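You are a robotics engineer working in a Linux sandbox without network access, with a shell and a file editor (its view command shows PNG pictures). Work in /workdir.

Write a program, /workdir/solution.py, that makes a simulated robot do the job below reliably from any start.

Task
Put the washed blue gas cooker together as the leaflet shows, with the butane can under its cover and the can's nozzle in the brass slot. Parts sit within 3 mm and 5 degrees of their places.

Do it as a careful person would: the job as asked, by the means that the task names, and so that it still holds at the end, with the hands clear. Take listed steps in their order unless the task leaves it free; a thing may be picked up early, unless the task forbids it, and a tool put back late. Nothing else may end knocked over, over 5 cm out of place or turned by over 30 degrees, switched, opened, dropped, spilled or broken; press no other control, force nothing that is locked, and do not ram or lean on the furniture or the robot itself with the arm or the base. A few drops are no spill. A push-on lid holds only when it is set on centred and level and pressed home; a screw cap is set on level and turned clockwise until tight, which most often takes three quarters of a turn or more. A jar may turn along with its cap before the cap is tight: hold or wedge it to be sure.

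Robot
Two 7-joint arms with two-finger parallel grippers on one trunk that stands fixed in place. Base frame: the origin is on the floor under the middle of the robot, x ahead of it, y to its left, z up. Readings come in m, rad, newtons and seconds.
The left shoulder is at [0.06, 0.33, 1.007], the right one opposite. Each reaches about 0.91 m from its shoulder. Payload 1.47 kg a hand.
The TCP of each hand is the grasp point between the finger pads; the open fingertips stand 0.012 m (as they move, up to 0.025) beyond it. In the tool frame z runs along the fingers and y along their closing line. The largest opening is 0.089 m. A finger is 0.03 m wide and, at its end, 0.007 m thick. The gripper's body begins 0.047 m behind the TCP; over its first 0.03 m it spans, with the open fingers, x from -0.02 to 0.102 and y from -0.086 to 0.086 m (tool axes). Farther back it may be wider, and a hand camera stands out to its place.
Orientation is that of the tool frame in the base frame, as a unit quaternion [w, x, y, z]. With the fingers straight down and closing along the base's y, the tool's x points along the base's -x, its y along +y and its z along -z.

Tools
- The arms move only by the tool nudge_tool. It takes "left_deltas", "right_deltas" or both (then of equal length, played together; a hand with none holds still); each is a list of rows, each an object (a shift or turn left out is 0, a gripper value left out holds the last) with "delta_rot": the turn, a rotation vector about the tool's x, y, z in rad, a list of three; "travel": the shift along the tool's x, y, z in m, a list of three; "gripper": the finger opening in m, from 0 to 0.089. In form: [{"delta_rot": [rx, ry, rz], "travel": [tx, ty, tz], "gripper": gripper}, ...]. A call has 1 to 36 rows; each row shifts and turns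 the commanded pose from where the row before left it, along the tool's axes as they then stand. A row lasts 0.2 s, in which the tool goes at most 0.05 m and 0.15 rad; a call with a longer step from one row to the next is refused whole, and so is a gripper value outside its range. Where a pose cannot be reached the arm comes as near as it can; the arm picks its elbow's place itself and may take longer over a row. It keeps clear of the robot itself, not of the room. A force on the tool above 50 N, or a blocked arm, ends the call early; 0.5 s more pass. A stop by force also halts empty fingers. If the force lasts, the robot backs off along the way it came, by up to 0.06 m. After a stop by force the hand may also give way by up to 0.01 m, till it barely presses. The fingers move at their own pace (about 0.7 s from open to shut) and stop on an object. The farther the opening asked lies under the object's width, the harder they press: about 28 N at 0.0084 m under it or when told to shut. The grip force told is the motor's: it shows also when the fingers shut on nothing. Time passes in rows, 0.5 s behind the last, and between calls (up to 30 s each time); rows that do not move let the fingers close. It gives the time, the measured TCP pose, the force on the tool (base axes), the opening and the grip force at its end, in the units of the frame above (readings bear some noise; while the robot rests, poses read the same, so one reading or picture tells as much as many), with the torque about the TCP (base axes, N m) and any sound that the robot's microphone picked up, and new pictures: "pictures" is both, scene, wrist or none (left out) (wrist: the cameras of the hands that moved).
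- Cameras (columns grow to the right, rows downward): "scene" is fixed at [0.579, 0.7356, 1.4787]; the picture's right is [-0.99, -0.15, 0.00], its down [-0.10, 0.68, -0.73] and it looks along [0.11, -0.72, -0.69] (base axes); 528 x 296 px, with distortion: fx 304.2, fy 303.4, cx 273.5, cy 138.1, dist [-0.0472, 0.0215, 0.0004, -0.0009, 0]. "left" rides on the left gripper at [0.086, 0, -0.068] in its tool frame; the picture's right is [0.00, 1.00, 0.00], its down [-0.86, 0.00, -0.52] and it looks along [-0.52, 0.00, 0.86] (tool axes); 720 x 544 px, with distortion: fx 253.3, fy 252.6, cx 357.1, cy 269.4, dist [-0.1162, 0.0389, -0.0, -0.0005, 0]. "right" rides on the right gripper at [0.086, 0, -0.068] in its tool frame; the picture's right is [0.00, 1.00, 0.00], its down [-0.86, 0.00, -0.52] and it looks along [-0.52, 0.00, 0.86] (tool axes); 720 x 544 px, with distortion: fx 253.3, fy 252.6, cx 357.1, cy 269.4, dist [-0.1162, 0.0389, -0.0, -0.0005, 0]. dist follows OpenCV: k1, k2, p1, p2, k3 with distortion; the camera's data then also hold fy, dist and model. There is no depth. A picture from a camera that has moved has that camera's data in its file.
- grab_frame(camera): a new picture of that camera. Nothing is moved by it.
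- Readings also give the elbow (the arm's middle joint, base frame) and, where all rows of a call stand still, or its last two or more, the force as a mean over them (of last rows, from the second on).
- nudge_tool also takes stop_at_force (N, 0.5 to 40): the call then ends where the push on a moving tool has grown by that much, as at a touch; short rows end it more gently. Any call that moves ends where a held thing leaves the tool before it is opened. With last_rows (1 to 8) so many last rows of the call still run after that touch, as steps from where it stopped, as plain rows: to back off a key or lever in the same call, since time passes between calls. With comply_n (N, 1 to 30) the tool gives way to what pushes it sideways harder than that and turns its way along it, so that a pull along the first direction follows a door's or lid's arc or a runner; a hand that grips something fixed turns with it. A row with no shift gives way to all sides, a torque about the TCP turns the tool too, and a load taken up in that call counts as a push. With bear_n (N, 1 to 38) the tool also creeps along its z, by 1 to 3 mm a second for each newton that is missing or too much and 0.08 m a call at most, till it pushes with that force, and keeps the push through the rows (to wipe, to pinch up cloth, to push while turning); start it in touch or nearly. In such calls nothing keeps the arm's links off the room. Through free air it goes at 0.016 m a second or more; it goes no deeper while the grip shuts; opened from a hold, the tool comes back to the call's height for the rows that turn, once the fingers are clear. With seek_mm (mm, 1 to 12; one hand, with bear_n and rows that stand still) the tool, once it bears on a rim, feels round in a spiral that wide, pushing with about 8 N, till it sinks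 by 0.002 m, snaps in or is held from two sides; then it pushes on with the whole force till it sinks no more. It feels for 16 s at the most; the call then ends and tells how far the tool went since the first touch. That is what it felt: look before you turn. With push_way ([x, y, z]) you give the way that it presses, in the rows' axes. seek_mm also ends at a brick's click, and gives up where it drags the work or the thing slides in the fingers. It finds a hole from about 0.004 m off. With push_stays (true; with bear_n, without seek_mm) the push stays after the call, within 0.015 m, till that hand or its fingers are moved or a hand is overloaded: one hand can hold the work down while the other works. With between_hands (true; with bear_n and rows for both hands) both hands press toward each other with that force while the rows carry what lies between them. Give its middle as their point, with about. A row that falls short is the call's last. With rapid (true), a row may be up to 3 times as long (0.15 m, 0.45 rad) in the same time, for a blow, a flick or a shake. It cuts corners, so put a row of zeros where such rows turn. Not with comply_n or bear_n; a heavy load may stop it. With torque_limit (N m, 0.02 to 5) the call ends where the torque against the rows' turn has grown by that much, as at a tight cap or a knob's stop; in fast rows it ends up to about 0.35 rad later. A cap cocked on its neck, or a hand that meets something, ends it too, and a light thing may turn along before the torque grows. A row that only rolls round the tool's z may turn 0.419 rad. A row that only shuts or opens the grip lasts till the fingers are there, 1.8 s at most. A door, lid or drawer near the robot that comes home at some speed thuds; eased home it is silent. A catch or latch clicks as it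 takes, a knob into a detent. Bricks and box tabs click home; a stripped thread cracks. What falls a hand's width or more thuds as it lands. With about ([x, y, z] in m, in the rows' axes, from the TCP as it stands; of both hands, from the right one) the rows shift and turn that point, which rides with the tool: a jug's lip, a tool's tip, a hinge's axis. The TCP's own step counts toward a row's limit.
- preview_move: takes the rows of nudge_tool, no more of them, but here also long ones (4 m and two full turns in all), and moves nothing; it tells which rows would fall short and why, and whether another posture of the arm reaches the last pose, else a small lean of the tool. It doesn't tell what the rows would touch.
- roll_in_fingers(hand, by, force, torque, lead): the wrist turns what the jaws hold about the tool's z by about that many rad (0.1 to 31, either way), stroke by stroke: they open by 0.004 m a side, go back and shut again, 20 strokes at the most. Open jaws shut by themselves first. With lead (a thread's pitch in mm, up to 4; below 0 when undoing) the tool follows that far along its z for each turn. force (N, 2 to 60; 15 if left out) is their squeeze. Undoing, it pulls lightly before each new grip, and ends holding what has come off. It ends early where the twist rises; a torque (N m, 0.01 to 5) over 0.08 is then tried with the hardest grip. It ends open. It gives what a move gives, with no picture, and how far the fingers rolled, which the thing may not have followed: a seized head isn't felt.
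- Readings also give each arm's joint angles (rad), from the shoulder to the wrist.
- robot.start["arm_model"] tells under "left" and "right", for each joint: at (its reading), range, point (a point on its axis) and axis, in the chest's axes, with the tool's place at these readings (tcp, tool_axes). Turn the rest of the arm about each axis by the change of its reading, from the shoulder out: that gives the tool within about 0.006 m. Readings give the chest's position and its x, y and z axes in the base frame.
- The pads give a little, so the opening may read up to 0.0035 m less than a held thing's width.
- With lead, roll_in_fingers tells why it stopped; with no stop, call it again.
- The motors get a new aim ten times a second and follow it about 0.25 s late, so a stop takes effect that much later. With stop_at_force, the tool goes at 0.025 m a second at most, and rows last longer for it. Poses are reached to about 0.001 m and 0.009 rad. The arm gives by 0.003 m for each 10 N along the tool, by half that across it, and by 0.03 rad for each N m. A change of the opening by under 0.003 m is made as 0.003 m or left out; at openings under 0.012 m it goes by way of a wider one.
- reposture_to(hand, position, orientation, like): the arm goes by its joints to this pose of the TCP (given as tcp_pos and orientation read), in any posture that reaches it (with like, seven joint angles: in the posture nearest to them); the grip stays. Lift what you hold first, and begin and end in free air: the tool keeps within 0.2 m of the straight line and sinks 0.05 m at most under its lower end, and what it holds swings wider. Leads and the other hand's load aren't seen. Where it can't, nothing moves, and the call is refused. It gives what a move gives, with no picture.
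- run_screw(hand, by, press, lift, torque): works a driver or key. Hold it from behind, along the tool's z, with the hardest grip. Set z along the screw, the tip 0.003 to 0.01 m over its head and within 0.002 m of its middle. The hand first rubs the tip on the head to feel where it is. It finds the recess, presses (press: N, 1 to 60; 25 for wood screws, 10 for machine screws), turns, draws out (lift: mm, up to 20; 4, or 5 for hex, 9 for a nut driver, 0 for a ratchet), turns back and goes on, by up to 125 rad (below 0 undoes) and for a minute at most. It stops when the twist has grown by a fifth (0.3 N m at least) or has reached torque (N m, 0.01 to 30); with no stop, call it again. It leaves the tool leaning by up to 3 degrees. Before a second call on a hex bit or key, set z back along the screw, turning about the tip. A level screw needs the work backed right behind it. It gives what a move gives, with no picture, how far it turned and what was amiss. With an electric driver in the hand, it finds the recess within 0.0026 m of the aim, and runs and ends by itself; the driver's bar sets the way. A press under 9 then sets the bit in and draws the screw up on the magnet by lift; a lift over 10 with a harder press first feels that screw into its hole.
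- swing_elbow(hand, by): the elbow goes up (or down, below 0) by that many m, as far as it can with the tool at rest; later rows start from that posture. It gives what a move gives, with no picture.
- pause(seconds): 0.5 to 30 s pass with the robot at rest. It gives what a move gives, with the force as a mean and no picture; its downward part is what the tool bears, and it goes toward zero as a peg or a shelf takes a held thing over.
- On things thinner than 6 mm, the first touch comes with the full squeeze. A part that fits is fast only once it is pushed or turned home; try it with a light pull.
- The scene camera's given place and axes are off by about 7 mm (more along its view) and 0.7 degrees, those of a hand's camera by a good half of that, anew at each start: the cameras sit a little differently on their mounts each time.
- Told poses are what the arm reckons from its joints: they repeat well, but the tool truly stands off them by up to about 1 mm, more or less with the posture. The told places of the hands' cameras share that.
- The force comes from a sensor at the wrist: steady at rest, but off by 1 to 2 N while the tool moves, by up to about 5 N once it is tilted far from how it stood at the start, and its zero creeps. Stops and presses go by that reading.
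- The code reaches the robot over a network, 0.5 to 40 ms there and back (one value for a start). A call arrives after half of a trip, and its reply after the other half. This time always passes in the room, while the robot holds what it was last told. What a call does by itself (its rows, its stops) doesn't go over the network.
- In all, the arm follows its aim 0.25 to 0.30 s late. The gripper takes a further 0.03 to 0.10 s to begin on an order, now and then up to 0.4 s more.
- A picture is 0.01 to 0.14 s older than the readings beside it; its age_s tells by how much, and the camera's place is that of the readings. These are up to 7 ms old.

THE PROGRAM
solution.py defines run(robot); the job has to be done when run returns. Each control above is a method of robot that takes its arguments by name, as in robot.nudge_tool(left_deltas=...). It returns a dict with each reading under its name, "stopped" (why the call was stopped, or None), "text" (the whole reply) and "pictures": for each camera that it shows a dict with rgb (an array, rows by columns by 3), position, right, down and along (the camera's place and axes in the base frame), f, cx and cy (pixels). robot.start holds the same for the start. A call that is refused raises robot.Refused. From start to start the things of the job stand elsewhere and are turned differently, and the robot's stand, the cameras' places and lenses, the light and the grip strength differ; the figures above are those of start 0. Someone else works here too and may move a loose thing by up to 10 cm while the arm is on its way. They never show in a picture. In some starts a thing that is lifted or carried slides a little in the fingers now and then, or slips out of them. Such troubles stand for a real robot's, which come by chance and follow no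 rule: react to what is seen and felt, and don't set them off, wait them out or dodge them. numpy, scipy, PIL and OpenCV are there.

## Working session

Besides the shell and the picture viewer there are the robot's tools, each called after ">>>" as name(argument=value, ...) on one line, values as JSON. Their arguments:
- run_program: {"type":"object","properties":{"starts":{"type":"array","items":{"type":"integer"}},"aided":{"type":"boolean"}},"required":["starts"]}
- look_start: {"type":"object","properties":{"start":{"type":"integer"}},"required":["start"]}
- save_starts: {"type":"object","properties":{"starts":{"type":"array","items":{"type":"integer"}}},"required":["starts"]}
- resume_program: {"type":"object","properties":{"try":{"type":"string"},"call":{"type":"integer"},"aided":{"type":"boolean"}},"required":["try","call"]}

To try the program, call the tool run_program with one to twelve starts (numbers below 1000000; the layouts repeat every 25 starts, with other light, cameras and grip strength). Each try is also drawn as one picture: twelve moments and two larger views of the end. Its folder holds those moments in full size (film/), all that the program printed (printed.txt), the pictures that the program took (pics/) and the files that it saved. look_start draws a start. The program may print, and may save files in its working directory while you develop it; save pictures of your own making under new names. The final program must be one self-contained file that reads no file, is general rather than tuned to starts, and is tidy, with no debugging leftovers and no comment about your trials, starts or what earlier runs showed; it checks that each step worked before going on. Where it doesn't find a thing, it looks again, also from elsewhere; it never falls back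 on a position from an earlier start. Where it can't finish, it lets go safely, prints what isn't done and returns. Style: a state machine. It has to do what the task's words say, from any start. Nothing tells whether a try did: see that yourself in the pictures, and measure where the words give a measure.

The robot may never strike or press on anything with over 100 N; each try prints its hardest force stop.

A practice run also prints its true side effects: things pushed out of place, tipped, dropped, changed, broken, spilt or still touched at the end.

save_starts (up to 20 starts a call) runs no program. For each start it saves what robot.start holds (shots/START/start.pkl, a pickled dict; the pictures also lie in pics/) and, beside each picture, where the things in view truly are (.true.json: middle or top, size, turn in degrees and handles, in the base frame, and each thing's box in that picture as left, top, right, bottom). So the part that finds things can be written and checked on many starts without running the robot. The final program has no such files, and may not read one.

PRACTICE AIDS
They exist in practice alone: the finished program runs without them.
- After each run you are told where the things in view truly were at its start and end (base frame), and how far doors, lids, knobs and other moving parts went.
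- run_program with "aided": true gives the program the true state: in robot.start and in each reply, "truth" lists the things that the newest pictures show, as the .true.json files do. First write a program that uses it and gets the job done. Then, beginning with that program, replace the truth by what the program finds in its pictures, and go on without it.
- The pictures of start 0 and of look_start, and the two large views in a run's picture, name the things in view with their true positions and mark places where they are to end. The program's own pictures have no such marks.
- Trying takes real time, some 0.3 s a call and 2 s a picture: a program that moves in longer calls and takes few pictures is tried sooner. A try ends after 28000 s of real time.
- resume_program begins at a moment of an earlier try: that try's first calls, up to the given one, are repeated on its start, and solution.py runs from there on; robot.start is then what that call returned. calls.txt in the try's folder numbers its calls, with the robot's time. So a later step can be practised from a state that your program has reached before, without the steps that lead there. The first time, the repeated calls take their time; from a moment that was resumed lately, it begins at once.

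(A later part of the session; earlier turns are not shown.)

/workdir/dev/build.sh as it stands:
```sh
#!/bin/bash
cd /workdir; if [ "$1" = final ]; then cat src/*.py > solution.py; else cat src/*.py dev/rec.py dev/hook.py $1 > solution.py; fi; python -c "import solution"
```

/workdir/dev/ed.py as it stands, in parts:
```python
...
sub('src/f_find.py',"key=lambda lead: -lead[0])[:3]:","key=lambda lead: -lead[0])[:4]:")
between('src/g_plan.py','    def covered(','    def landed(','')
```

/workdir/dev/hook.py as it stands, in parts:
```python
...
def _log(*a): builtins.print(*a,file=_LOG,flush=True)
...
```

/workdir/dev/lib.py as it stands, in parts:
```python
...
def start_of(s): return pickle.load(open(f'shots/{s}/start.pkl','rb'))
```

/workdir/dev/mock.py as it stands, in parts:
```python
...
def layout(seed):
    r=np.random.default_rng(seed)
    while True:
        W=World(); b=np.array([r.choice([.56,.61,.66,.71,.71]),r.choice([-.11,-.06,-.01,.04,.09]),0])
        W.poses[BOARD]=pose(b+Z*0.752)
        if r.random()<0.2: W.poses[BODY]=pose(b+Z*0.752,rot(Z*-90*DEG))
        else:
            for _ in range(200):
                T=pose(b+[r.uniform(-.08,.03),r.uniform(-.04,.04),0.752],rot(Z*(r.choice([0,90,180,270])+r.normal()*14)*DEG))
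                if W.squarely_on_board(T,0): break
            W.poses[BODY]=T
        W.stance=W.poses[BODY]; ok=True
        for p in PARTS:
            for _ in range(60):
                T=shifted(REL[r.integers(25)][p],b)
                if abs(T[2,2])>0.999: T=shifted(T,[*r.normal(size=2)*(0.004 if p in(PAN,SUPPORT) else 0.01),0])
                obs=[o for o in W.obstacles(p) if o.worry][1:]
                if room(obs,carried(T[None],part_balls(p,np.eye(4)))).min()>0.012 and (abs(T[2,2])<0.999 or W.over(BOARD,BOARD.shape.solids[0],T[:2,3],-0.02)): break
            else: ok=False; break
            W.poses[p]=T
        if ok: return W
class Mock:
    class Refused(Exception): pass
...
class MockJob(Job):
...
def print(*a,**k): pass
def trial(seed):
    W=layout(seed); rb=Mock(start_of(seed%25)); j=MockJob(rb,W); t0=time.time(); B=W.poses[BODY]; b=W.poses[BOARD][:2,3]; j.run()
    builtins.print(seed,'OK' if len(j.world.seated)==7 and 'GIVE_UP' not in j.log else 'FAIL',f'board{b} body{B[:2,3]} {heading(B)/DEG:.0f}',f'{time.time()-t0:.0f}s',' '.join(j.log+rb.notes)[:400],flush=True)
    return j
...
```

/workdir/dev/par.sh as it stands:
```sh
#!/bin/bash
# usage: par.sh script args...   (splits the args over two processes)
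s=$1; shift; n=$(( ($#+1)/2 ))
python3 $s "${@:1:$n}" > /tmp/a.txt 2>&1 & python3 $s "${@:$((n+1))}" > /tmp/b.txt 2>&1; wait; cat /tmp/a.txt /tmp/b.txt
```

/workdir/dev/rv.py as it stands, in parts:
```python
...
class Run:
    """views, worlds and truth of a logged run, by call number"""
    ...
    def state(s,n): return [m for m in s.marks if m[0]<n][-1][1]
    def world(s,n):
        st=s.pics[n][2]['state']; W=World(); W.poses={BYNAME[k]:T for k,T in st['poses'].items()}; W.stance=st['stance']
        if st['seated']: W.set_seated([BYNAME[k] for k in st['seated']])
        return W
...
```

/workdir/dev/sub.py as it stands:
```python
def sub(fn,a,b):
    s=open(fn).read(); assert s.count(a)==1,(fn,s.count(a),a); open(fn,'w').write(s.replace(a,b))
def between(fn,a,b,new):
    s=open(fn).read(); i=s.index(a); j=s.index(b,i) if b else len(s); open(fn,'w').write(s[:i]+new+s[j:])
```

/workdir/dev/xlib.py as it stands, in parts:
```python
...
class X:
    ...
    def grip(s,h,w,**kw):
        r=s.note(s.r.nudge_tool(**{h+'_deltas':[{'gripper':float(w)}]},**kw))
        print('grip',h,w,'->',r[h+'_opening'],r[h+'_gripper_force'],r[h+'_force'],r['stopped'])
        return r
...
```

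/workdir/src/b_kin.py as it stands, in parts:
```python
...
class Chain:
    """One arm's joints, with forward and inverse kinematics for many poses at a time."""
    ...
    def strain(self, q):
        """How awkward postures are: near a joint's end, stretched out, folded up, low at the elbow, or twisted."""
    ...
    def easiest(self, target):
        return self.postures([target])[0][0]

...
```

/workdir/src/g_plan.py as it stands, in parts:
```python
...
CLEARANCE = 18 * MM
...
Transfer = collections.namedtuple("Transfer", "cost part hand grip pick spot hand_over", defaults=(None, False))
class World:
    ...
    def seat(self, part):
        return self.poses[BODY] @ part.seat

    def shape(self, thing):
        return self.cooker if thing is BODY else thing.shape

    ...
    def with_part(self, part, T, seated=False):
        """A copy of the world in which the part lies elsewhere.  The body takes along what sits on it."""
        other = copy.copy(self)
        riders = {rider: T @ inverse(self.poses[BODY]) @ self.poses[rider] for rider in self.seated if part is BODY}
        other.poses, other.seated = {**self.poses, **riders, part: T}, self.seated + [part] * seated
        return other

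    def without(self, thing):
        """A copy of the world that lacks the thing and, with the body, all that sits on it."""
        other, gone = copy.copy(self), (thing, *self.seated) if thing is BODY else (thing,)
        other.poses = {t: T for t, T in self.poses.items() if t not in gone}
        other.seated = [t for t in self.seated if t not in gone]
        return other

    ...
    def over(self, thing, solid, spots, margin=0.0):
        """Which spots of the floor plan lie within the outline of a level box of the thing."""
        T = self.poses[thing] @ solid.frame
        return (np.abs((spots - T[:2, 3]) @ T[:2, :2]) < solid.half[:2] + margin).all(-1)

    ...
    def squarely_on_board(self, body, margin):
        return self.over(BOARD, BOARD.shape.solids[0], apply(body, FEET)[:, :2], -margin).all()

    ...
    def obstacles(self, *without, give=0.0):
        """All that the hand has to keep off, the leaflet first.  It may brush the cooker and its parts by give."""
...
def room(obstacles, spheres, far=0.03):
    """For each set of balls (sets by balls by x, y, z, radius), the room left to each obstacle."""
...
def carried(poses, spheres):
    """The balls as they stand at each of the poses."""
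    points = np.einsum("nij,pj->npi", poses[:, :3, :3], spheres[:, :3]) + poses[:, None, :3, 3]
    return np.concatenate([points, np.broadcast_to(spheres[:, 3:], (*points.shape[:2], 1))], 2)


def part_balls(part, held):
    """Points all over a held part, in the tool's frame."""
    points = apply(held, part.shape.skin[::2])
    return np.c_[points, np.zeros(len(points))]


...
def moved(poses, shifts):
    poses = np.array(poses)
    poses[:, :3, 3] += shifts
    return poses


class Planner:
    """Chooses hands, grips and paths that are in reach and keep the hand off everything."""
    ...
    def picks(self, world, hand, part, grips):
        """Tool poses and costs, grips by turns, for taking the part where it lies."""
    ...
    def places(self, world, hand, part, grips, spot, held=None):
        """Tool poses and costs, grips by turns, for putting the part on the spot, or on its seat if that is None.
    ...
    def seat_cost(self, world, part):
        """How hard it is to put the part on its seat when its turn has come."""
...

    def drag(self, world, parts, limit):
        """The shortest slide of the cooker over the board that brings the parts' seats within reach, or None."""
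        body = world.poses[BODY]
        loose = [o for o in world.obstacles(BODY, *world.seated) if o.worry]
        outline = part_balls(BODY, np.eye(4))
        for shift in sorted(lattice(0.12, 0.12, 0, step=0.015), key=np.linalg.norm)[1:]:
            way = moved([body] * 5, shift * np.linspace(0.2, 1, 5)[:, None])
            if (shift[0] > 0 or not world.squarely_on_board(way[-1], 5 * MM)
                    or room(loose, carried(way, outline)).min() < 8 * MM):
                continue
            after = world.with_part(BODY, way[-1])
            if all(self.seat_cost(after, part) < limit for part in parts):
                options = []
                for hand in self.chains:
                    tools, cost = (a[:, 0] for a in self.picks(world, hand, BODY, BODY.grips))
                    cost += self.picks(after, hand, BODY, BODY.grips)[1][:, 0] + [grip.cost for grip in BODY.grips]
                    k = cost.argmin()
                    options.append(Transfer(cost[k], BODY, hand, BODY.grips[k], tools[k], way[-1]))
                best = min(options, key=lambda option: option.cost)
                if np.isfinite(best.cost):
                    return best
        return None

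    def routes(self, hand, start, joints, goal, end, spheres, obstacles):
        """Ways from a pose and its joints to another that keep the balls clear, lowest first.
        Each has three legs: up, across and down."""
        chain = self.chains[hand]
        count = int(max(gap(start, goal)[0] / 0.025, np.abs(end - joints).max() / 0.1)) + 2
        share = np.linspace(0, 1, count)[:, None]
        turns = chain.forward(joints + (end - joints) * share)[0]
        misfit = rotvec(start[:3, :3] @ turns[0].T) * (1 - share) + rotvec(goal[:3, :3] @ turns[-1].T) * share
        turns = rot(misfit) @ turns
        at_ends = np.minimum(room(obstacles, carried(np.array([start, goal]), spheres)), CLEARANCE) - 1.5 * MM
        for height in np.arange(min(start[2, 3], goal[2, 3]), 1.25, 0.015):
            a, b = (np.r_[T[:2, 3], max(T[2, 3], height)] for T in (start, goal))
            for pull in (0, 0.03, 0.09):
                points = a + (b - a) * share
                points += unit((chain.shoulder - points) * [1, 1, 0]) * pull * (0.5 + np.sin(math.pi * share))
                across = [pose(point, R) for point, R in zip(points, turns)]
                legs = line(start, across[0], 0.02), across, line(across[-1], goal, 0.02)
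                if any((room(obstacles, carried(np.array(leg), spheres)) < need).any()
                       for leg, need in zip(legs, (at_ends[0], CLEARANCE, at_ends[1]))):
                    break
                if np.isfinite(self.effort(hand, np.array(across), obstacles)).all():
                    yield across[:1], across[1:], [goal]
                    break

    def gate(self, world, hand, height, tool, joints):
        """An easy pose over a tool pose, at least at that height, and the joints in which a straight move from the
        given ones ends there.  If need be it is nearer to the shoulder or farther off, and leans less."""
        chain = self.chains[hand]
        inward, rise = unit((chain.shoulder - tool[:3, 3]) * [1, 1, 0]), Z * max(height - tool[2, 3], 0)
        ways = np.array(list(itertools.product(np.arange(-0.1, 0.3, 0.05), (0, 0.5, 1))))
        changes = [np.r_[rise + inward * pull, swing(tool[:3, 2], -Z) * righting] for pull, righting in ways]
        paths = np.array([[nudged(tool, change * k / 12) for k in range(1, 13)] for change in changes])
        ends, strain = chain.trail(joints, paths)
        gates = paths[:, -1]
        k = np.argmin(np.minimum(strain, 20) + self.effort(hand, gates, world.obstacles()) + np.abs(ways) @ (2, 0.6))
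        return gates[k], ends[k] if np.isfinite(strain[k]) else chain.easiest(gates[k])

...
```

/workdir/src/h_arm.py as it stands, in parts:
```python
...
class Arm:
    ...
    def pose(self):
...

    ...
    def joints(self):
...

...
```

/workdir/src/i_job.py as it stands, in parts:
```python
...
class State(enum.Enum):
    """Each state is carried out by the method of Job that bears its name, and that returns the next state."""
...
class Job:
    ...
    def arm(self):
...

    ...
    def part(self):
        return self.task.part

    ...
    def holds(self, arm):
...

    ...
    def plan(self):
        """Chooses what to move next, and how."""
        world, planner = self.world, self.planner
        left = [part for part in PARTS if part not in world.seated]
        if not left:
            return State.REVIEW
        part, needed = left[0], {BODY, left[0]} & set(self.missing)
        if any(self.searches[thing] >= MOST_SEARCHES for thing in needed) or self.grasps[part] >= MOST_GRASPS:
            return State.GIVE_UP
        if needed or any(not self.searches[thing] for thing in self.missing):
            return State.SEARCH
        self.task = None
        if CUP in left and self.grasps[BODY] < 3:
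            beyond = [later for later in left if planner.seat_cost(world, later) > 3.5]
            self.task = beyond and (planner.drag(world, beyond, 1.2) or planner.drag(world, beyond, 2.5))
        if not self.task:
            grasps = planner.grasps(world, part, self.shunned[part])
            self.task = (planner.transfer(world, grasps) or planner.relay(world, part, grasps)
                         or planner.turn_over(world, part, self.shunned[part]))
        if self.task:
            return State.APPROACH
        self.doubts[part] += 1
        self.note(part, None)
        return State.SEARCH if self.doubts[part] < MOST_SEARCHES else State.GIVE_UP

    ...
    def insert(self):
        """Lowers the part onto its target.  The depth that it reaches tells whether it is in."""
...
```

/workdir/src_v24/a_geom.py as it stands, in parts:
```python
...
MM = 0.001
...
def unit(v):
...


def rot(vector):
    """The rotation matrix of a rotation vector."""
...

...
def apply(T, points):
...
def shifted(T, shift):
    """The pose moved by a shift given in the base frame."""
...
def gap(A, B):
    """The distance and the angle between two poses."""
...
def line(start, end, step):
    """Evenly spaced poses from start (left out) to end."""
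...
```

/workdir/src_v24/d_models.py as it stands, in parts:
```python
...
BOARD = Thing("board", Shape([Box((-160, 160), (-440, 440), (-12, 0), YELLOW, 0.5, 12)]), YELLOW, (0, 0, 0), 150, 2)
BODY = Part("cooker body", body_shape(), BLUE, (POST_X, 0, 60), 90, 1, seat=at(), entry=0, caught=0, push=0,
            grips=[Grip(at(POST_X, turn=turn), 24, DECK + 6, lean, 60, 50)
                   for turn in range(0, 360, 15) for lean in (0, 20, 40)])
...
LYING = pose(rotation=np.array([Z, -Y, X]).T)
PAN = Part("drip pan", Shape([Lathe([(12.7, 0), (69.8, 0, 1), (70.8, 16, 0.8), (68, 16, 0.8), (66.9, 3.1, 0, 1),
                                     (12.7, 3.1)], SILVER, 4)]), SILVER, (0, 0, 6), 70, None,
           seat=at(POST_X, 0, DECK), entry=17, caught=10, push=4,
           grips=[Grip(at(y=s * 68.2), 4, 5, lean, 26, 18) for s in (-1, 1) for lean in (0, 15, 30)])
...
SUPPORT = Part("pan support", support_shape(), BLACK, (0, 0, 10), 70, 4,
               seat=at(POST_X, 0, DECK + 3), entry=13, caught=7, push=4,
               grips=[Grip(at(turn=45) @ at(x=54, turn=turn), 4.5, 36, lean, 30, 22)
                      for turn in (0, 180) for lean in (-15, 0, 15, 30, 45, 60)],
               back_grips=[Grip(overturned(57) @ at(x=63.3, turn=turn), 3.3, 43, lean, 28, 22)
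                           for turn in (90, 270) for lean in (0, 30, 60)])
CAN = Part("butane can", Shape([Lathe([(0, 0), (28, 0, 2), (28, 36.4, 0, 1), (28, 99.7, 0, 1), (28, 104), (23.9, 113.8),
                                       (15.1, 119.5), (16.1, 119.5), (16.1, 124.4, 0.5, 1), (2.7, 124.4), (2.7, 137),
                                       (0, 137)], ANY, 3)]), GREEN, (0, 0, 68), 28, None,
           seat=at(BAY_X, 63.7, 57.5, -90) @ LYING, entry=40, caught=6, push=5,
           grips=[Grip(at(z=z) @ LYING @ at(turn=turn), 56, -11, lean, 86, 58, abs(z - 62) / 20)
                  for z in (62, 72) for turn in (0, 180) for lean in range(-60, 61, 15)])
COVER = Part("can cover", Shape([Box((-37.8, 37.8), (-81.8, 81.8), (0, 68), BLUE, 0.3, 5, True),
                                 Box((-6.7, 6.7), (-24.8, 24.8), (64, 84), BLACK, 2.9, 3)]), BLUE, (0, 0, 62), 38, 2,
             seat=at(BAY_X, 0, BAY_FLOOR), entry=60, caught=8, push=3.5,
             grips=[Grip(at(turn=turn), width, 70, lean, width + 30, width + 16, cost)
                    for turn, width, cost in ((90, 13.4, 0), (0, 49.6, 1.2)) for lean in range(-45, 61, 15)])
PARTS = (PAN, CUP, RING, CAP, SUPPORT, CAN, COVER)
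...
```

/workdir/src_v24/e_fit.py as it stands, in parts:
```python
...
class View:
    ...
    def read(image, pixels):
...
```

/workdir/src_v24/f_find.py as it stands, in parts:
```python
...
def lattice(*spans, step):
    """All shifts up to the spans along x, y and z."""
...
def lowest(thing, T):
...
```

```bash
cd /workdir && cat > dev/m5.py <<'E'
import sys; sys.argv_=sys.argv[1:]; __name__='x'
exec(open('dev/mock.py').read())
P=builtins.print
old=MockJob.carry_out
def co(s,state):
    t=s.task
    if state is State.PLAN and os.environ.get('SEAT'): P('   seatcost',np.round([s.planner.seat_cost(s.world,p) for p in PARTS if p not in s.world.seated],1),s.world.poses[BODY][:2,3])
    n=old(s,state); t=s.task
    if t and t.part.name.split()[-1] in os.environ['PART'] and state not in(State.LIFT,State.ALIGN,State.RELEASE,State.INSPECT,State.GRASP):
        a=s.arm; c=s.planner.chains[a.hand]; P(state.name,t.part.name,t.hand,f'{t.cost:.1f}',a.pose[:3,3],'z',a.pose[:3,2].round(1),'q',a.joints.round(1),f'{c.strain(a.joints[None])[0]:.1f}',c.easiest(a.pose).round(1))
    return n
MockJob.carry_out=co
for seed in map(int,sys.argv[1:]): trial(seed)
E
PART=can python dev/m5.py 204 | cut -c1-220 | head -8; SEAT=1 PART=can,body python dev/m5.py 249 | cut -c1-120 | head -12;  SEAT=1 PART=can,body python dev/m5.py 85 | cut -c1-200 | head -12
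```

```text
PLAN butane can left 1.7 [0.33 0.47 1.1 ] z [-0. -0. -1.] q [-0.5 -0.6 -0.   2.2  0.   1.5 -1. ] 0.0 [-0.5 -0.6 -0.   2.2  0.   1.5 -1. ]
APPROACH butane can left 1.7 [ 0.507 -0.222  0.814] z [ 1.  -0.2 -0. ] q [ 1.3  1.  -0.2  1.7 -2.1  1.2  2.8] 0.5 [ 1.2  0.9 -0.   1.7 -2.2  1.2  2.7]
CARRY butane can left 1.7 [0.715 0.057 0.899] z [-0.1 -0.3 -1. ] q [ 0.3  1.4  0.4  0.  -0.1  1.7  0.2] 15.8 [0.3 1.  0.  0.8 0.3 1.4 0.1]
INSERT butane can left 1.7 [0.718 0.056 0.819] z [-0.1 -0.2 -1. ] q [ 0.3  1.5  0.5 -0.  -0.2  1.6  0.1] 17.6 [0.3 1.1 0.  0.8 0.3 1.2 0. ]
204 OK board[ 0.71 -0.01] body[ 0.698 -0.032] 78 14s strain17@I-can short4
   seatcost [0.1 0.1 0.4 0.4 0.  inf 0. ] [0.733 0.053]
PLAN cooker body right 0.2 [ 0.33 -0.47  1.1 ] z [-0. -0. -1.] q [-0.5 -0.6  0.   2.2  0.   1.5 -1. ] 0.0 [-0.5 -0.6  0.
APPROACH cooker body right 0.2 [0.667 0.043 0.918] z [ 0.3  0.2 -0.9] q [ 0.6  0.6 -0.   1.4 -0.   0.8  0.1] 0.0 [ 0.6  
DRAG cooker body right 0.2 [0.629 0.039 0.932] z [ 0.3  0.2 -0.9] q [ 0.6  0.5 -0.   1.6 -0.   0.7  0.1] 0.0 [ 0.6  0.5 
   seatcost [0.1 0.1 0.4 0.4 0.  inf 0. ] [0.673 0.038]
PLAN cooker body left 0.0 [0.33 0.47 1.1 ] z [-0. -0. -1.] q [-0.5 -0.6  0.   2.2  0.   1.5 -1. ] 0.0 [-0.5 -0.6  0.   2
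APPROACH cooker body left 0.0 [0.631 0.04  0.918] z [ 0. -0. -1.] q [ 0.5  0.6 -0.   1.3  0.   1.2 -0.4] 0.0 [ 0.5  0.6 
DRAG cooker body left 0.0 [0.631 0.055 0.928] z [ 0. -0. -1.] q [ 0.5  0.6 -0.   1.3  0.   1.2 -0.4] 0.0 [ 0.4  0.6 -0. 
   seatcost [0.1 0.1 0.4 0.4 0.  inf 0. ] [0.673 0.053]
PLAN cooker body left 0.0 [0.631 0.055 0.928] z [ 0. -0. -1.] q [ 0.5  0.6 -0.   1.3  0.   1.2 -0.4] 0.0 [ 0.4  0.6 -0. 
APPROACH cooker body left 0.0 [0.631 0.055 0.918] z [-0.  0. -1.] q [ 0.5  0.6 -0.   1.3  0.   1.2 -0.4] 0.0 [ 0.4  0.6 
DRAG cooker body left 0.0 [0.631 0.145 0.928] z [ 0. -0. -1.] q [ 0.3  0.5 -0.   1.5  0.   1.2 -0.5] 0.0 [ 0.3  0.5 -0. 
   seatcost [0.1 0.1 0.4 0.4 0.  inf 0. ] [ 0.681 -0.112]
   seatcost [0.1 0.4 0.4 0.  inf 0. ] [ 0.681 -0.112]
   seatcost [0.4 0.4 0.  inf 0. ] [ 0.681 -0.112]
   seatcost [0.4 0.  inf 0. ] [ 0.681 -0.112]
   seatcost [ 0. inf  0.] [ 0.681 -0.112]
   seatcost [inf  0.] [ 0.681 -0.112]
PLAN butane can right 0.8 [ 0.597 -0.081  0.934] z [ 0.  0. -1.] q [ 0.4  0.4  0.1  1.6 -0.   1.2  1.2] 0.0 [ 0.4  0.4 -0.   1.6 -0.   1.1  1.1]
APPROACH butane can right 0.8 [ 0.638 -0.382  0.867] z [-0.   0.7 -0.7] q [-0.7  0.8  0.5  1.4  0.4  1.3 -2.1] 0.0 [-0.4  0.7  0.   1.4  0.7  1.4 -2.3]
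CARRY butane can right 0.8 [ 0.634 -0.333  0.858] z [-0.   0.7 -0.7] q [-0.6  0.7  0.5  1.6  0.5  1.2 -2.1] 0.0 [-0.3  0.7  0.   1.5  0.7  1.3 -2.2]
HAND_OVER butane can left 10.0 [ 0.632 -0.312  0.897] z [ 0.6 -0.7 -0.4] q [-2.2 -1.1  3.   1.1  0.  -0.3  0.2] 7.1 [ 0.9  1.1 -0.1  1.1  0.1 -0.3  0.1]
CARRY butane can left 10.0 [ 0.632 -0.312  0.897] z [ 0.6 -0.7 -0.4] q [-2.2 -1.1  3.   1.1  0.  -0.3  0.2] 7.1 [ 0.9  1.1 -0.1  1.1  0.1 -0.3  0.1]
PUT_ASIDE butane can left 1.2 [ 0.632 -0.312  0.897] z [ 0.6 -0.7 -0.4] q [-2.2 -1.1  3.   1.1  0.  -0.3  0.2] 7.1 [ 0.9  1.1 -0.1  1.1  0.1 -0.3  0.1]
```

```bash
cd /workdir && python - <<'E'
import sys; sys.path.insert(0,'dev')
from sub import sub, between
between('src/g_plan.py','    def drag(self','    def routes','''    def drag(self, world, parts):
        """The slide of the cooker over the board that best brings the parts' seats within reach, or None."""
        body, outline = world.poses[BODY], part_balls(BODY, np.eye(4))
        loose = [o for o in world.obstacles(BODY, *world.seated) if o.worry]
        best, least = None, 5.0
        for shift in sorted(lattice(0.12, 0.06, 0, step=0.008) * [1, 2, 1], key=np.linalg.norm)[1:]:
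            way, price = moved([body] * 5, shift * np.linspace(0.2, 1, 5)[:, None]), 20 * np.linalg.norm(shift)
            if (shift[0] > 0 or price > least or not world.squarely_on_board(way[-1], 3 * MM)
                    or room(loose, carried(way, outline)).min() < 8 * MM):
                continue
            short = world.with_part(BODY, shifted(way[-1], -unit(shift) * 3 * MM))
            price += max(self.seat_cost(short, part) for part in parts)
            for hand in self.chains if price < least else ():
                tools, cost = (a[:, 0] for a in self.picks(world, hand, BODY, BODY.grips))
                cost += self.picks(short, hand, BODY, BODY.grips)[1][:, 0] + [grip.cost for grip in BODY.grips]
                k = cost.argmin()
                if price + cost[k] < least:
                    best, least = Transfer(cost[k], BODY, hand, BODY.grips[k], tools[k], way[-1]), price + cost[k]
        return best

''')
sub('src/i_job.py','beyond and (planner.drag(world, beyond, 1.2) or planner.drag(world, beyond, 2.5))','beyond and planner.drag(world, beyond)')
between('src/g_plan.py','            for pull in (0, 0.03, 0.09):','    def gate','''            easiest, least = None, np.inf
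            for pull in (0, 0.03, 0.09):
                points = a + (b - a) * share
                points += unit((chain.shoulder - points) * [1, 1, 0]) * pull * (0.5 + np.sin(math.pi * share))
                across = [pose(point, R) for point, R in zip(points, turns)]
                legs = line(start, across[0], 0.02), across, line(across[-1], goal, 0.02)
                if least < 2 or any((room(obstacles, carried(np.array(leg), spheres)) < need).any()
                                    for leg, need in zip(legs, (at_ends[0], CLEARANCE, at_ends[1]))):
                    break
                effort = self.effort(hand, np.array(across), obstacles).max() + 10 * pull
                if effort < least:
                    easiest, least = across, effort
            if easiest:
                yield easiest[:1], easiest[1:], [goal]

''')
E
timeout 570 dev/par.sh dev/mock.py 85 204 249 3 13 62 102 217 236 252 | cut -c1-200
```

```text
85 OK board[ 0.71 -0.11] body[ 0.681 -0.112] 5 28s body>spot:r0.0 can:r4.7
204 OK board[ 0.71 -0.01] body[ 0.698 -0.032] 78 16s 
249 OK board[0.71 0.09] body[0.733 0.053] -3 50s body>spot:r0.2
3 OK board[ 0.71 -0.11] body[ 0.718 -0.103] -3 45s body>spot:r0.0
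13 OK board[0.71 0.09] body[0.719 0.071] 5 50s body>spot:l0.0 can>spot:r1.3
62 OK board[0.66 0.04] body[0.666 0.023] -4 34s body>spot:l0.0
102 OK board[ 0.66 -0.11] body[ 0.671 -0.126] 12 41s body>spot:r0.0
217 OK board[0.71 0.09] body[0.71  0.103] 6 41s body>spot:l0.0 can>spot:r1.2
236 OK board[0.66 0.09] body[0.681 0.109] -20 38s body>spot:l0.0
252 OK board[ 0.71 -0.01] body[ 0.719 -0.004] 10 43s body>spot:r0.2 can>spot:l2.2
```

```bash
cd /workdir && python - <<'E'
import sys; sys.path.insert(0,'dev')
from sub import sub, between
sub('dev/mock.py','''        if ok: return W
''','''        if ok and seed>=1000:
            for p in PARTS:
                for _ in range(30):
                    a=r.uniform(0,7); T=W.poses[p]; T=pose(T[:3,3]+r.uniform(.05,.1)*np.array([math.cos(a),math.sin(a),0]),rot(Z*r.normal()*0.4)@T[:3,:3])
                    if seed>=2000 and p in(CAN,COVER,SUPPORT) and r.random()<0.5:
                        R=rot(Z*r.uniform(0,7))@{CAN:LYING[:3,:3],COVER:np.eye(3),SUPPORT:np.eye(3)}[p]; T=pose(T[:3,3]-R@p.shape.middle,R); T=shifted(T,Z*(0.752-lowest(p,T)))
                    obs=[o for o in W.obstacles(p) if o.worry]
                    if abs(T[2,3]-0.752)<(0.001 if p is not CAN else 0.03) and room(obs,carried(T[None],part_balls(p,np.eye(4)))).min()>0.008 and W.over(BOARD,BOARD.shape.solids[0],apply(T,p.shape.middle)[:2],-0.02):
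                        W.poses[p]=T; break
        if ok: return W
''')
E
dev/par.sh dev/mock.py $(seq 1000 1049) $(seq 2000 2049) > /tmp/mock2.txt; grep -c " OK " /tmp/mock2.txt
```

```text
Still running in the background as job /tmp/bash_jobs.1000/de199066ada9 (pid 10199).
```

```bash
grep -c " OK " /tmp/mock2.txt; grep -v "s $" /tmp/mock2.txt | cut -c1-220 | head -45
```

```text
99
1007 OK board[ 0.56 -0.11] body[ 0.551 -0.134] 94 23s noglide-can
1011 OK board[ 0.61 -0.06] body[ 0.553 -0.093] 96 26s can>spot:r1.3
1016 OK board[ 0.71 -0.06] body[ 0.733 -0.054] 98 18s can>spot:r1.5
1017 OK board[0.71 0.09] body[0.737 0.098] 101 17s can>spot:r1.0
1023 OK board[ 0.61 -0.06] body[ 0.63 -0.04] -6 20s noglide-can
1025 OK board[0.71 0.09] body[0.648 0.071] 89 21s ring:l4.0 can>spot:r1.5
1028 OK board[0.66 0.09] body[0.654 0.065] 30 22s can>spot:l0.7
1032 OK board[0.66 0.09] body[0.69  0.107] 13 21s can>spot:r1.2
1033 OK board[0.66 0.09] body[0.681 0.1  ] -2 58s body>spot:l0.0 can>spot:r1.4
1035 OK board[ 0.56 -0.06] body[ 0.567 -0.025] -179 23s noglide-cup
1036 OK board[ 0.61 -0.06] body[ 0.585 -0.097] -76 22s noglide-can
1037 OK board[ 0.61 -0.06] body[ 0.597 -0.064] 1 23s noglide-can
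1045 FAIL board[0.71 0.09] body[0.709 0.095] -5 64s SEARCH butane can SEARCH butane can GIVE_UP
1046 OK board[ 0.56 -0.11] body[ 0.552 -0.113] 95 23s noglide-can
2003 OK board[ 0.61 -0.01] body[0.622 0.016] -2 22s strain4@I-can
2005 OK board[ 0.71 -0.06] body[ 0.653 -0.075] 100 17s noglide-can
2008 OK board[0.71 0.09] body[0.723 0.051] -2 38s body>spot:l0.1
2009 OK board[ 0.71 -0.06] body[ 0.738 -0.066] 7 75s body>spot:r0.2 can>spot:r2.7
2013 OK board[ 0.71 -0.11] body[ 0.735 -0.072] 23 35s body>spot:r0.2 can>spot:r2.4
2033 OK board[ 0.71 -0.11] body[ 0.7   -0.101] 12 35s body>spot:r0.0 can>spot:l3.1
2034 OK board[ 0.71 -0.11] body[ 0.723 -0.121] 3 43s body>spot:r0.0
2037 OK board[0.71 0.09] body[0.731 0.061] -169 15s support:r5.2 noglide-support strain4@I-support
2042 OK board[ 0.71 -0.01] body[ 0.717 -0.046] -16 40s body>spot:l0.2 can>spot:l3.0
```

```bash
cd /workdir && WHY=1 timeout 500 dev/par.sh dev/mock.py 1007 1023 1036 1037 1035 2005 | grep -v room | cut -c1-170 | head -30; SEAT=1 PART=can,body python dev/m5.py 1045 | cut -c1-120 | head -3; python - <<'E'
__name__='x'
exec(open('dev/mock.py').read())
W=layout(1045)
for t,T in W.poses.items(): builtins.print(t.name,T[:2,3],end='; ')
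E
```

```text
seed 1007
  glide failed right routes 3 from [ 0.496 -0.32   0.854] to [ 0.544 -0.043  0.902] z [-0.243 -0.266 -0.933] x [ 0.968 -0.007 -0.25 ] 
     q0 [-0.7  0.7  0.1  2.5 -1.3 -1.2 -0.1] q1 [ 0.6  0.7 -0.   1.2 -0.1  1.6  0.6] effort up [0.  0.  0.  0.3 1.3 inf inf inf] 
seed 1023
  glide failed right routes 3 from [ 0.605 -0.304  0.856] to [ 0.717 -0.05   0.904] z [ 0.054  0.497 -0.866] x [-0.094 -0.861 -0.5  ] 
     q0 [ 0.5  0.6 -0.1  2.3  1.2 -0.9 -0.3] q1 [0.3 0.8 0.  1.2 0.6 1.  1.7] effort up [0.  0.  0.  0.1 0.4 1.4 inf inf] 
seed 1036
  glide failed right routes 3 from [ 0.481 -0.346  0.854] to [ 0.608 -0.185  0.902] z [ 0.188  0.307 -0.933] x [-0.952 -0.177 -0.25 ] 
     q0 [-0.8  0.7  0.1  2.5 -1.4 -1.2 -0.1] q1 [ 0.2  0.2 -0.1  2.   0.5  0.7  2.8] effort up [0.3 0.5 0.6 0.8 0.9 1.  1.1 1.2] 
seed 1037
  glide failed right routes 3 from [ 0.537 -0.341  0.854] to [ 0.685 -0.061  0.903] z [-0.005  0.259 -0.966] x [ 0.02  -0.966 -0.259] 
     q0 [ 0.6  0.8 -0.1  2.3  1.3 -1.2 -0. ] q1 [0.3 0.7 0.  1.2 0.3 1.1 1.8] effort up [0.  0.  0.  0.2 0.8 3.1 inf inf] 
seed 1035
  glide failed left routes 3 from [0.368 0.051 0.809] to [ 0.609 -0.024  0.903] z [ 0.  0. -1.] x [ 0.873 -0.488  0.   ] 
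     q0 [ 1.5  0.6 -0.1  2.5  1.4 -1.   0. ] q1 [0.6 0.7 0.  1.2 0.  1.2 0.1] effort up [0.  0.  0.  0.2 0.9 3.8 inf inf] 
seed 2005
  glide failed right routes 3 from [ 0.59  -0.28   0.853] to [0.636 0.011 0.899] z [ 0. -0. -1.] x [0.985 0.17  0.   ] 
     q0 [-0.7  1.1  0.4  2.1 -1.2 -1.3 -0.1] q1 [ 0.5  0.8 -0.   1.1  0.   1.3  0.4] effort up [0.  0.1 0.3 1.1 4.2 inf inf inf] 
   seatcost [0.1 0.1 0.4 0.4 0.  inf 0. ] [0.709 0.095]
   seatcost [0.1 0.4 0.4 0.  inf 0. ] [0.709 0.095]
   seatcost [0.4 0.4 0.  inf 0. ] [0.709 0.095]
board [0.71 0.09]; cooker body [0.709 0.095]; drip pan [0.737 0.291]; silver cup [0.605 0.359]; brass ring [0.652 0.438]; black cap [0.59  0.457]; pan support [ 0.805 -0.082]; butane can [ 0.574 -0.161]; can cover [ 0.82  -0.325]; 
```

```bash
cd /workdir && python - <<'E' | cut -c1-200
__name__='x'
exec(open('dev/mock.py').read())
W=layout(1045); st=start_of(1045%25); pl=Planner({h:Chain(st,h) for h in('left','right')}); body=W.poses[BODY]; W=W.with_part(PAN,W.seat(PAN),True)
loose=[o for o in W.obstacles(BODY,*W.seated) if o.worry]; outline=part_balls(BODY,np.eye(4))
for dx in(0,-.024,-.032,-.04,-.048):
    row=[]
    for dy in(-.016,0,.016,.032,.048,.064,.096):
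        T=shifted(body,[dx,dy,0]); row.append(f"{int(W.squarely_on_board(T,.003))} {room(loose,carried(T[None],outline)).min()*1000:3.0f} {pl.seat_cost(W.with_part(BODY,T),CAN):.1f}")
    builtins.print(dx,' | '.join(row))
E
```

```text
0 1   0 inf | 1   9 inf | 1  20 inf | 1  29 inf | 1  30 inf | 1  30 inf | 1  28 inf
-0.024 1  -1 4.1 | 1   7 inf | 1  20 inf | 1  28 inf | 1  30 inf | 1  30 inf | 1  30 inf
-0.032 1  -1 2.3 | 1   8 3.2 | 1  20 5.2 | 1  30 5.5 | 1  30 5.4 | 1  30 4.9 | 1  30 4.6
-0.04 0  -1 1.4 | 0   9 1.9 | 0  20 2.6 | 0  30 2.4 | 0  30 2.3 | 0  30 2.3 | 0  30 2.0
-0.048 0   1 0.9 | 0  11 1.2 | 0  21 1.5 | 0  30 1.4 | 0  30 1.4 | 0  30 1.3 | 0  30 1.2
```

```bash
cd /workdir && python - <<'E'
import sys; sys.path.insert(0,'dev')
from sub import sub, between
sub('src/g_plan.py','best, least = None, 5.0','best, least = None, min(max(self.seat_cost(world, part) for part in parts), 9) - 1')
sub('src/g_plan.py','not world.squarely_on_board(way[-1], 3 * MM)','not world.squarely_on_board(way[-1], 2 * MM)')
sub('src/g_plan.py','room(loose, carried(way, outline)).min() < 8 * MM','room(loose, carried(way, outline)).min() < 5 * MM')
E
timeout 570 dev/par.sh dev/mock.py 1045 85 249 2009 | cut -c1-200
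cat > dev/x_hop.py <<'E'

_glide=Job.glide
def _g(self,arm,goal,joints,beside=()):
    if self.holds(arm) and not beside and gap(arm.pose,goal)[0]>0.15 and arm.pose[2,3]<1.0 and goal[2,3]<1.0 and not getattr(self,'_forced',None) is self.task:
        self._forced=self.task; _log('   forced hop'); return False
    return _glide(self,arm,goal,joints,beside)
Job.glide=_g
E
dev/build.sh dev/x_hop.py
```

```text
1045 OK board[0.71 0.09] body[0.709 0.095] -5 29s body>spot:l0.0 can:r3.8
85 OK board[ 0.71 -0.11] body[ 0.681 -0.112] 5 28s body>spot:r0.0 can:r4.7
249 OK board[0.71 0.09] body[0.733 0.053] -3 50s body>spot:r0.2
2009 OK board[ 0.71 -0.06] body[ 0.738 -0.066] 7 72s body>spot:r0.2 can>spot:r2.7
```

>>> run_program(starts=[76,81], aided=true)

```text
start 76: the program ran to its end; ended at 915 s after 498 calls; force stops 0; side effects: none; picture: runs/031_start76/film.png
truly, at the start (base frame, m): blue cooker body middle [0.739, 0.117, 0.793], turned 2.0 degrees; round drip pan middle [0.785, 0.325, 0.76], turned -90.0 degrees; black pan support middle [0.754, -0.119, 0.78], turned -81.0 degrees; silver burner cup middle [0.53, 0.398, 0.761], turned -80.0 degrees; brass flame ring middle [0.71, 0.511, 0.76], turned 140.0 degrees; black burner cap middle [0.594, 0.546, 0.75], turned 154.0 degrees; green butane can middle [0.584, -0.117, 0.82], turned 101.0 degrees; blue can cover middle [0.721, -0.316, 0.794], turned 162.0 degrees; yellow prep board middle [0.71, 0.09, 0.746], turned -90.0 degrees
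truly, at the end (base frame, m): blue cooker body middle [0.671, 0.133, 0.793], turned -2.0 degrees; round drip pan middle [0.629, 0.145, 0.826], turned -93.0 degrees; black pan support middle [0.629, 0.143, 0.849], turned -2.0 degrees; silver burner cup middle [0.629, 0.144, 0.833], turned 110.0 degrees; brass flame ring middle [0.629, 0.145, 0.847], turned 118.0 degrees; black burner cap middle [0.629, 0.145, 0.857], turned 107.0 degrees; blue can cover middle [0.758, 0.14, 0.82], turned 179.0 degrees
The cooker is put together.

start 81: the program ran to its end; ended at 863 s after 484 calls; force stops 0; side effects: none; picture: runs/031_start81/film.png
truly, at the start (base frame, m): blue cooker body middle [0.675, 0.03, 0.793], turned 1.0 degrees; round drip pan middle [0.768, 0.287, 0.76], turned -91.0 degrees; black pan support middle [0.754, -0.183, 0.78], turned -91.0 degrees; silver burner cup middle [0.555, 0.247, 0.764], turned 84.0 degrees; brass flame ring middle [0.653, 0.348, 0.76], turned 75.0 degrees; black burner cap middle [0.607, 0.44, 0.759], turned -16.0 degrees; green butane can middle [0.579, -0.175, 0.82], turned 146.0 degrees; blue can cover middle [0.758, -0.352, 0.794], turned -109.0 degrees; yellow prep board middle [0.688, 0.053, 0.746], turned -91.0 degrees
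truly, at the end (base frame, m): blue cooker body middle [0.674, 0.03, 0.793], turned 1.0 degrees; round drip pan middle [0.633, 0.038, 0.826], turned -111.0 degrees; black pan support middle [0.632, 0.039, 0.849], turned -89.0 degrees; brass flame ring middle [0.631, 0.039, 0.847], turned -109.0 degrees; black burner cap middle [0.632, 0.039, 0.857], turned -48.0 degrees; blue can cover middle [0.762, 0.04, 0.82], turned -179.0 degrees
The cooker is put together.
```

```bash
cd /workdir && for s in 76 81; do echo == $s; grep -E "APPROACH|forced|hop|SLIP|Setback|REFUSED|FAILED|SEARCH|PUT_ASIDE|LOCATE|short|in place" runs/031_start$s/dev.log | grep -v "^   #[0-9]* hop $" | cut -c1-150; done | head -90
```

```text
== 76
#15 APPROACH cooker body left cost0.0 lean0 spot=True
#19 APPROACH cooker body left cost0.0 lean0 spot=True
#36 APPROACH drip pan left cost0.2 lean0 spot=False
   forced hop
   GLIDE FAILED None left [718.  341.9 820.5] [563.2 163.8 904.5] [-0.2  0.8  0.3  1.3 -0.3  1.1 -1.7] [ 0.3  0.3 -0.   1.9 -0.   1.  -1.5]
The drip pan is in place.
#65 APPROACH silver cup left cost0.8 lean30 spot=False
   forced hop
   GLIDE FAILED None left [513.3 398.9 813.3] [627.9 144.5 908.3] [-0.   0.1 -0.   2.5  1.9  0.1  1.5] [ 0.4  0.3 -0.   1.9 -0.6  0.7  1.3]
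The silver cup is in place.
#97 APPROACH brass ring left cost0.4 lean0 spot=False
   forced hop
   GLIDE FAILED None left [709.9 512.3 816.4] [629.3 145.7 909.3] [-0.5  0.9  0.3  1.2 -0.3  1.1 -1.6] [ 0.3  0.5  0.   1.5  0.   1.1 -1.6]
The brass ring is in place.
#126 APPROACH black cap left cost0.5 lean2 spot=False
   #137 SLIP z789.8 F[ 0.   0.2 -0.7] open4.3
Setback in LIFT: the part has left the hand.
#143 SEARCH
#152 APPROACH black cap left cost0.5 lean6 spot=False
   forced hop
   GLIDE FAILED None left [594.  552.  808.3] [629.8 146.  921.8] [-0.3  0.5 -0.1  1.8 -0.   0.8 -1.9] [ 0.4  0.4 -0.   1.7 -0.3  0.9 -1.8]
The black cap is in place.
#182 APPROACH pan support right cost0.1 lean15 spot=False
   forced hop
   GLIDE FAILED None right [708.5 -85.8 854.4] [588.7 107.3 937.7] [ 0.4  0.8 -0.   1.3 -0.3  1.   1.2] [ 0.7  0.6  0.   1.4  0.   0.9 -0.1]
   #202 SLIP z934.1 F[ 0.2  0.  -0.1] open0.0
Setback in CARRY: the part has left the hand.
#208 SEARCH
#224 APPROACH pan support right cost0.1 lean15 spot=False
   forced hop
   GLIDE FAILED None right [695.8 -71.1 854.1] [588.7 107.4 936.9] [ 0.3  0.8  0.2  1.2 -0.4  1.1  1.4] [ 0.7  0.6  0.   1.4  0.   0.9 -0.1]
The pan support is in place.
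#253 APPROACH butane can right cost2.1 lean75 spot=True
#280 APPROACH butane can left cost2.0 lean33 spot=False
   forced hop
   GLIDE FAILED None left [636.5 -64.6 833.5] [758.7 144.4 904.2] [ 0.5  0.7  0.   1.6  0.7  0.5 -0.8] [ 0.1  1.   0.   0.7  0.5  1.4 -1.6]
The butane can is in place.
#318 APPROACH can cover right cost1.6 lean0 spot=True
   forced hop
   GLIDE FAILED None right [ 719.7 -315.9  885.5] [ 628.3 -148.   946.3] [ 0.   0.7 -0.   1.2  0.   1.2  1.9] [0.3 0.4 0.  1.5 0.  1.2 1.9]
#352 APPROACH can cover left cost1.6 lean30 spot=False
   #370 SLIP z871.2 F[ 1.   0.5 -0.3] open18.7
Setback in LIFT: the part has left the hand.
#376 SEARCH
#398 APPROACH can cover left cost1.6 lean30 spot=False
   forced hop
   GLIDE FAILED None left [ 626.2 -146.6  888.1] [756.6 141.5 975.4] [ 0.8  0.8 -0.   1.3 -0.5  0.8  1.1] [ 0.3  0.5 -0.   1.5 -0.2  0.6  0.4]
   #418 SLIP z1052.7 F[ 1.2  0.1 -0.3] open0.0
Setback in CARRY: the part has left the hand.
#424 SEARCH
#444 APPROACH can cover left cost1.3 lean15 spot=False
   forced hop
   GLIDE FAILED None left [ 605.5 -127.7  887.1] [757.8 141.6 973.1] [ 0.7  0.8  0.   1.2 -0.2  1.   0.8] [ 0.3  0.7 -0.   1.1 -0.1  1.1  0.3]
The can cover is in place.
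== 81
#15 APPROACH drip pan left cost0.2 lean0 spot=False
   forced hop
   GLIDE FAILED None left [713.4 331.5 819.4] [597.3  98.1 902.7] [ 0.   0.8 -0.   1.3  0.   1.   0.9] [ 0.4  0.4 -0.   1.6 -0.   1.1  0.9]
The drip pan is in place.
#45 APPROACH silver cup left cost0.2 lean0 spot=False
   forced hop
   GLIDE FAILED None left [554.8 249.9 818.5] [633.1  40.  902.5] [-0.2  0.3  0.3  2.1 -0.2  0.7 -2.1] [ 0.5  0.7  0.   1.3  0.   1.2 -2.2]
The silver cup is in place.
#74 APPROACH brass ring left cost0.4 lean0 spot=False
   forced hop
   GLIDE FAILED None left [651.5 349.5 815.8] [633.5  40.5 908.9] [ 0.4  0.7 -0.6  1.7  0.4  0.9  0.5] [0.5 0.6 0.  1.3 0.  1.2 0.5]
   #88 SLIP z964.1 F[-0.5 -0.3  0. ] open4.4
Setback in CARRY: the part has left the hand.
#94 SEARCH
#109 APPROACH brass ring left cost0.5 lean44 spot=False
#115 APPROACH brass ring left cost0.9 lean15 spot=False
   forced hop
   GLIDE FAILED None left [604.7 403.  819.2] [632.   43.6 956.7] [-0.3  0.5  0.1  1.8  0.2  1.  -2.2] [ 0.2  0.6  0.   1.4  0.8  1.3 -1.9]
#143 LOCATE
#166 LOCATE
#182 PUT_ASIDE
   forced hop
   GLIDE FAILED None left [633.2  52.7 929.1] [644.2 385.8 872.2] [ 0.3  0.6 -0.2  1.4  1.   1.4 -2.1] [-0.4  0.6  0.   1.7  1.   1.2 -2.3]
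#198 APPROACH brass ring left cost0.0 lean0 spot=False
   forced hop
   GLIDE FAILED None left [649.9 373.5 815.1] [ 603.5 -165.1  971.7] [-0.1  0.6  0.   1.7  0.   0.9  1.2] [ 0.5  0.6  0.   1.4  1.3  0.9 -0.3]
   forced hop
   GLIDE FAILED None right [ 601.7 -195.4  956.2] [631.3  40.1 911.1] [-0.4  0.8  0.2  1.7  1.5  1.8 -2.5] [ 0.6  0.6 -0.   1.4 -0.2  0.9 -2.5]
#242 LOCATE
The brass ring is in place.
#262 APPROACH black cap left cost0.5 lean0 spot=False
   forced hop
   GLIDE FAILED None left [606.2 444.5 815.8] [634.   37.  919.4] [-0.2  0.5  0.   1.9 -0.   0.8 -2.2] [ 0.5  0.7  0.   1.2  0.   1.2 -2.1]
The black cap is in place.
```

```bash
cd /workdir && grep -E "APPROACH|SLIP|Setback|REFUSED|SEARCH|PUT_ASIDE|LOCATE|short" runs/031_start81/dev.log | tail -9 | cut -c1-150; cat > /tmp/r.py <<'E'
exec(open('dev/rv.py').read())
for d in('runs/031_start81','runs/031_start76'):
    R=Run(d); n=min(k for k in R.pics if k>15); W=R.world(n); pl=Planner({h:Chain(R.log[0][2],h) for h in('left','right')})
    print([round(pl.seat_cost(W,p),1) for p in PARTS])
    body=W.poses[BODY]
    for dx in (0,-.016,-.032,-.048,-.064):
        print(dx,' | '.join(' '.join(f'{pl.places(W.with_part(BODY,shifted(body,[dx,dy,0])).with_part(SUPPORT,shifted(W.seat(SUPPORT),[dx,dy,0]),True).without(PAN),h,p,p.grips,None)[1].min():.1f}' for p in(CAN,COVER) for h in pl.chains) for dy in(-.032,0,.032)))
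E
python /tmp/r.py
```

```text
#198 APPROACH brass ring left cost0.0 lean0 spot=False
#242 LOCATE
#262 APPROACH black cap left cost0.5 lean0 spot=False
#300 APPROACH pan support right cost0.0 lean0 spot=False
#335 APPROACH butane can right cost3.3 lean76 spot=True
#363 APPROACH butane can left cost3.2 lean45 spot=False
#400 APPROACH can cover right cost2.0 lean45 spot=False
#424 LOCATE
#436 LOCATE
[np.float64(0.1), np.float64(0.1), np.float64(0.4), np.float64(0.4), np.float64(0.0), np.float64(2.0), np.float64(0.0)]
0 3.3 3.2 0.0 0.0 | 2.0 inf 0.0 0.0 | 1.5 inf 0.0 0.0
-0.016 1.2 inf 0.0 0.0 | 0.8 inf 0.0 0.0 | 0.7 inf 0.0 0.0
-0.032 0.6 0.6 0.0 0.0 | 0.6 0.8 0.0 0.0 | 0.5 1.1 0.0 0.0
-0.048 0.5 0.6 0.0 0.0 | 0.5 0.6 0.0 0.0 | 0.5 0.6 0.0 0.0
-0.064 0.5 0.5 0.0 0.0 | 0.5 0.6 0.0 0.0 | 0.5 0.6 0.0 0.0
[np.float64(0.1), np.float64(0.1), np.float64(0.4), np.float64(0.4), np.float64(0.0), np.float64(inf), np.float64(0.0)]
0 inf inf 0.0 inf | inf inf 0.0 inf | inf inf 0.0 inf
-0.016 inf inf 0.0 inf | inf inf 0.0 inf | inf inf 0.0 inf
-0.032 inf inf 0.0 2.1 | inf inf 0.0 inf | inf inf 0.0 inf
-0.048 inf inf 0.0 0.6 | inf inf 0.0 inf | 4.2 inf 0.0 inf
-0.064 1.7 inf 0.0 0.1 | 1.3 inf 0.0 1.2 | 1.1 inf 0.0 inf
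```

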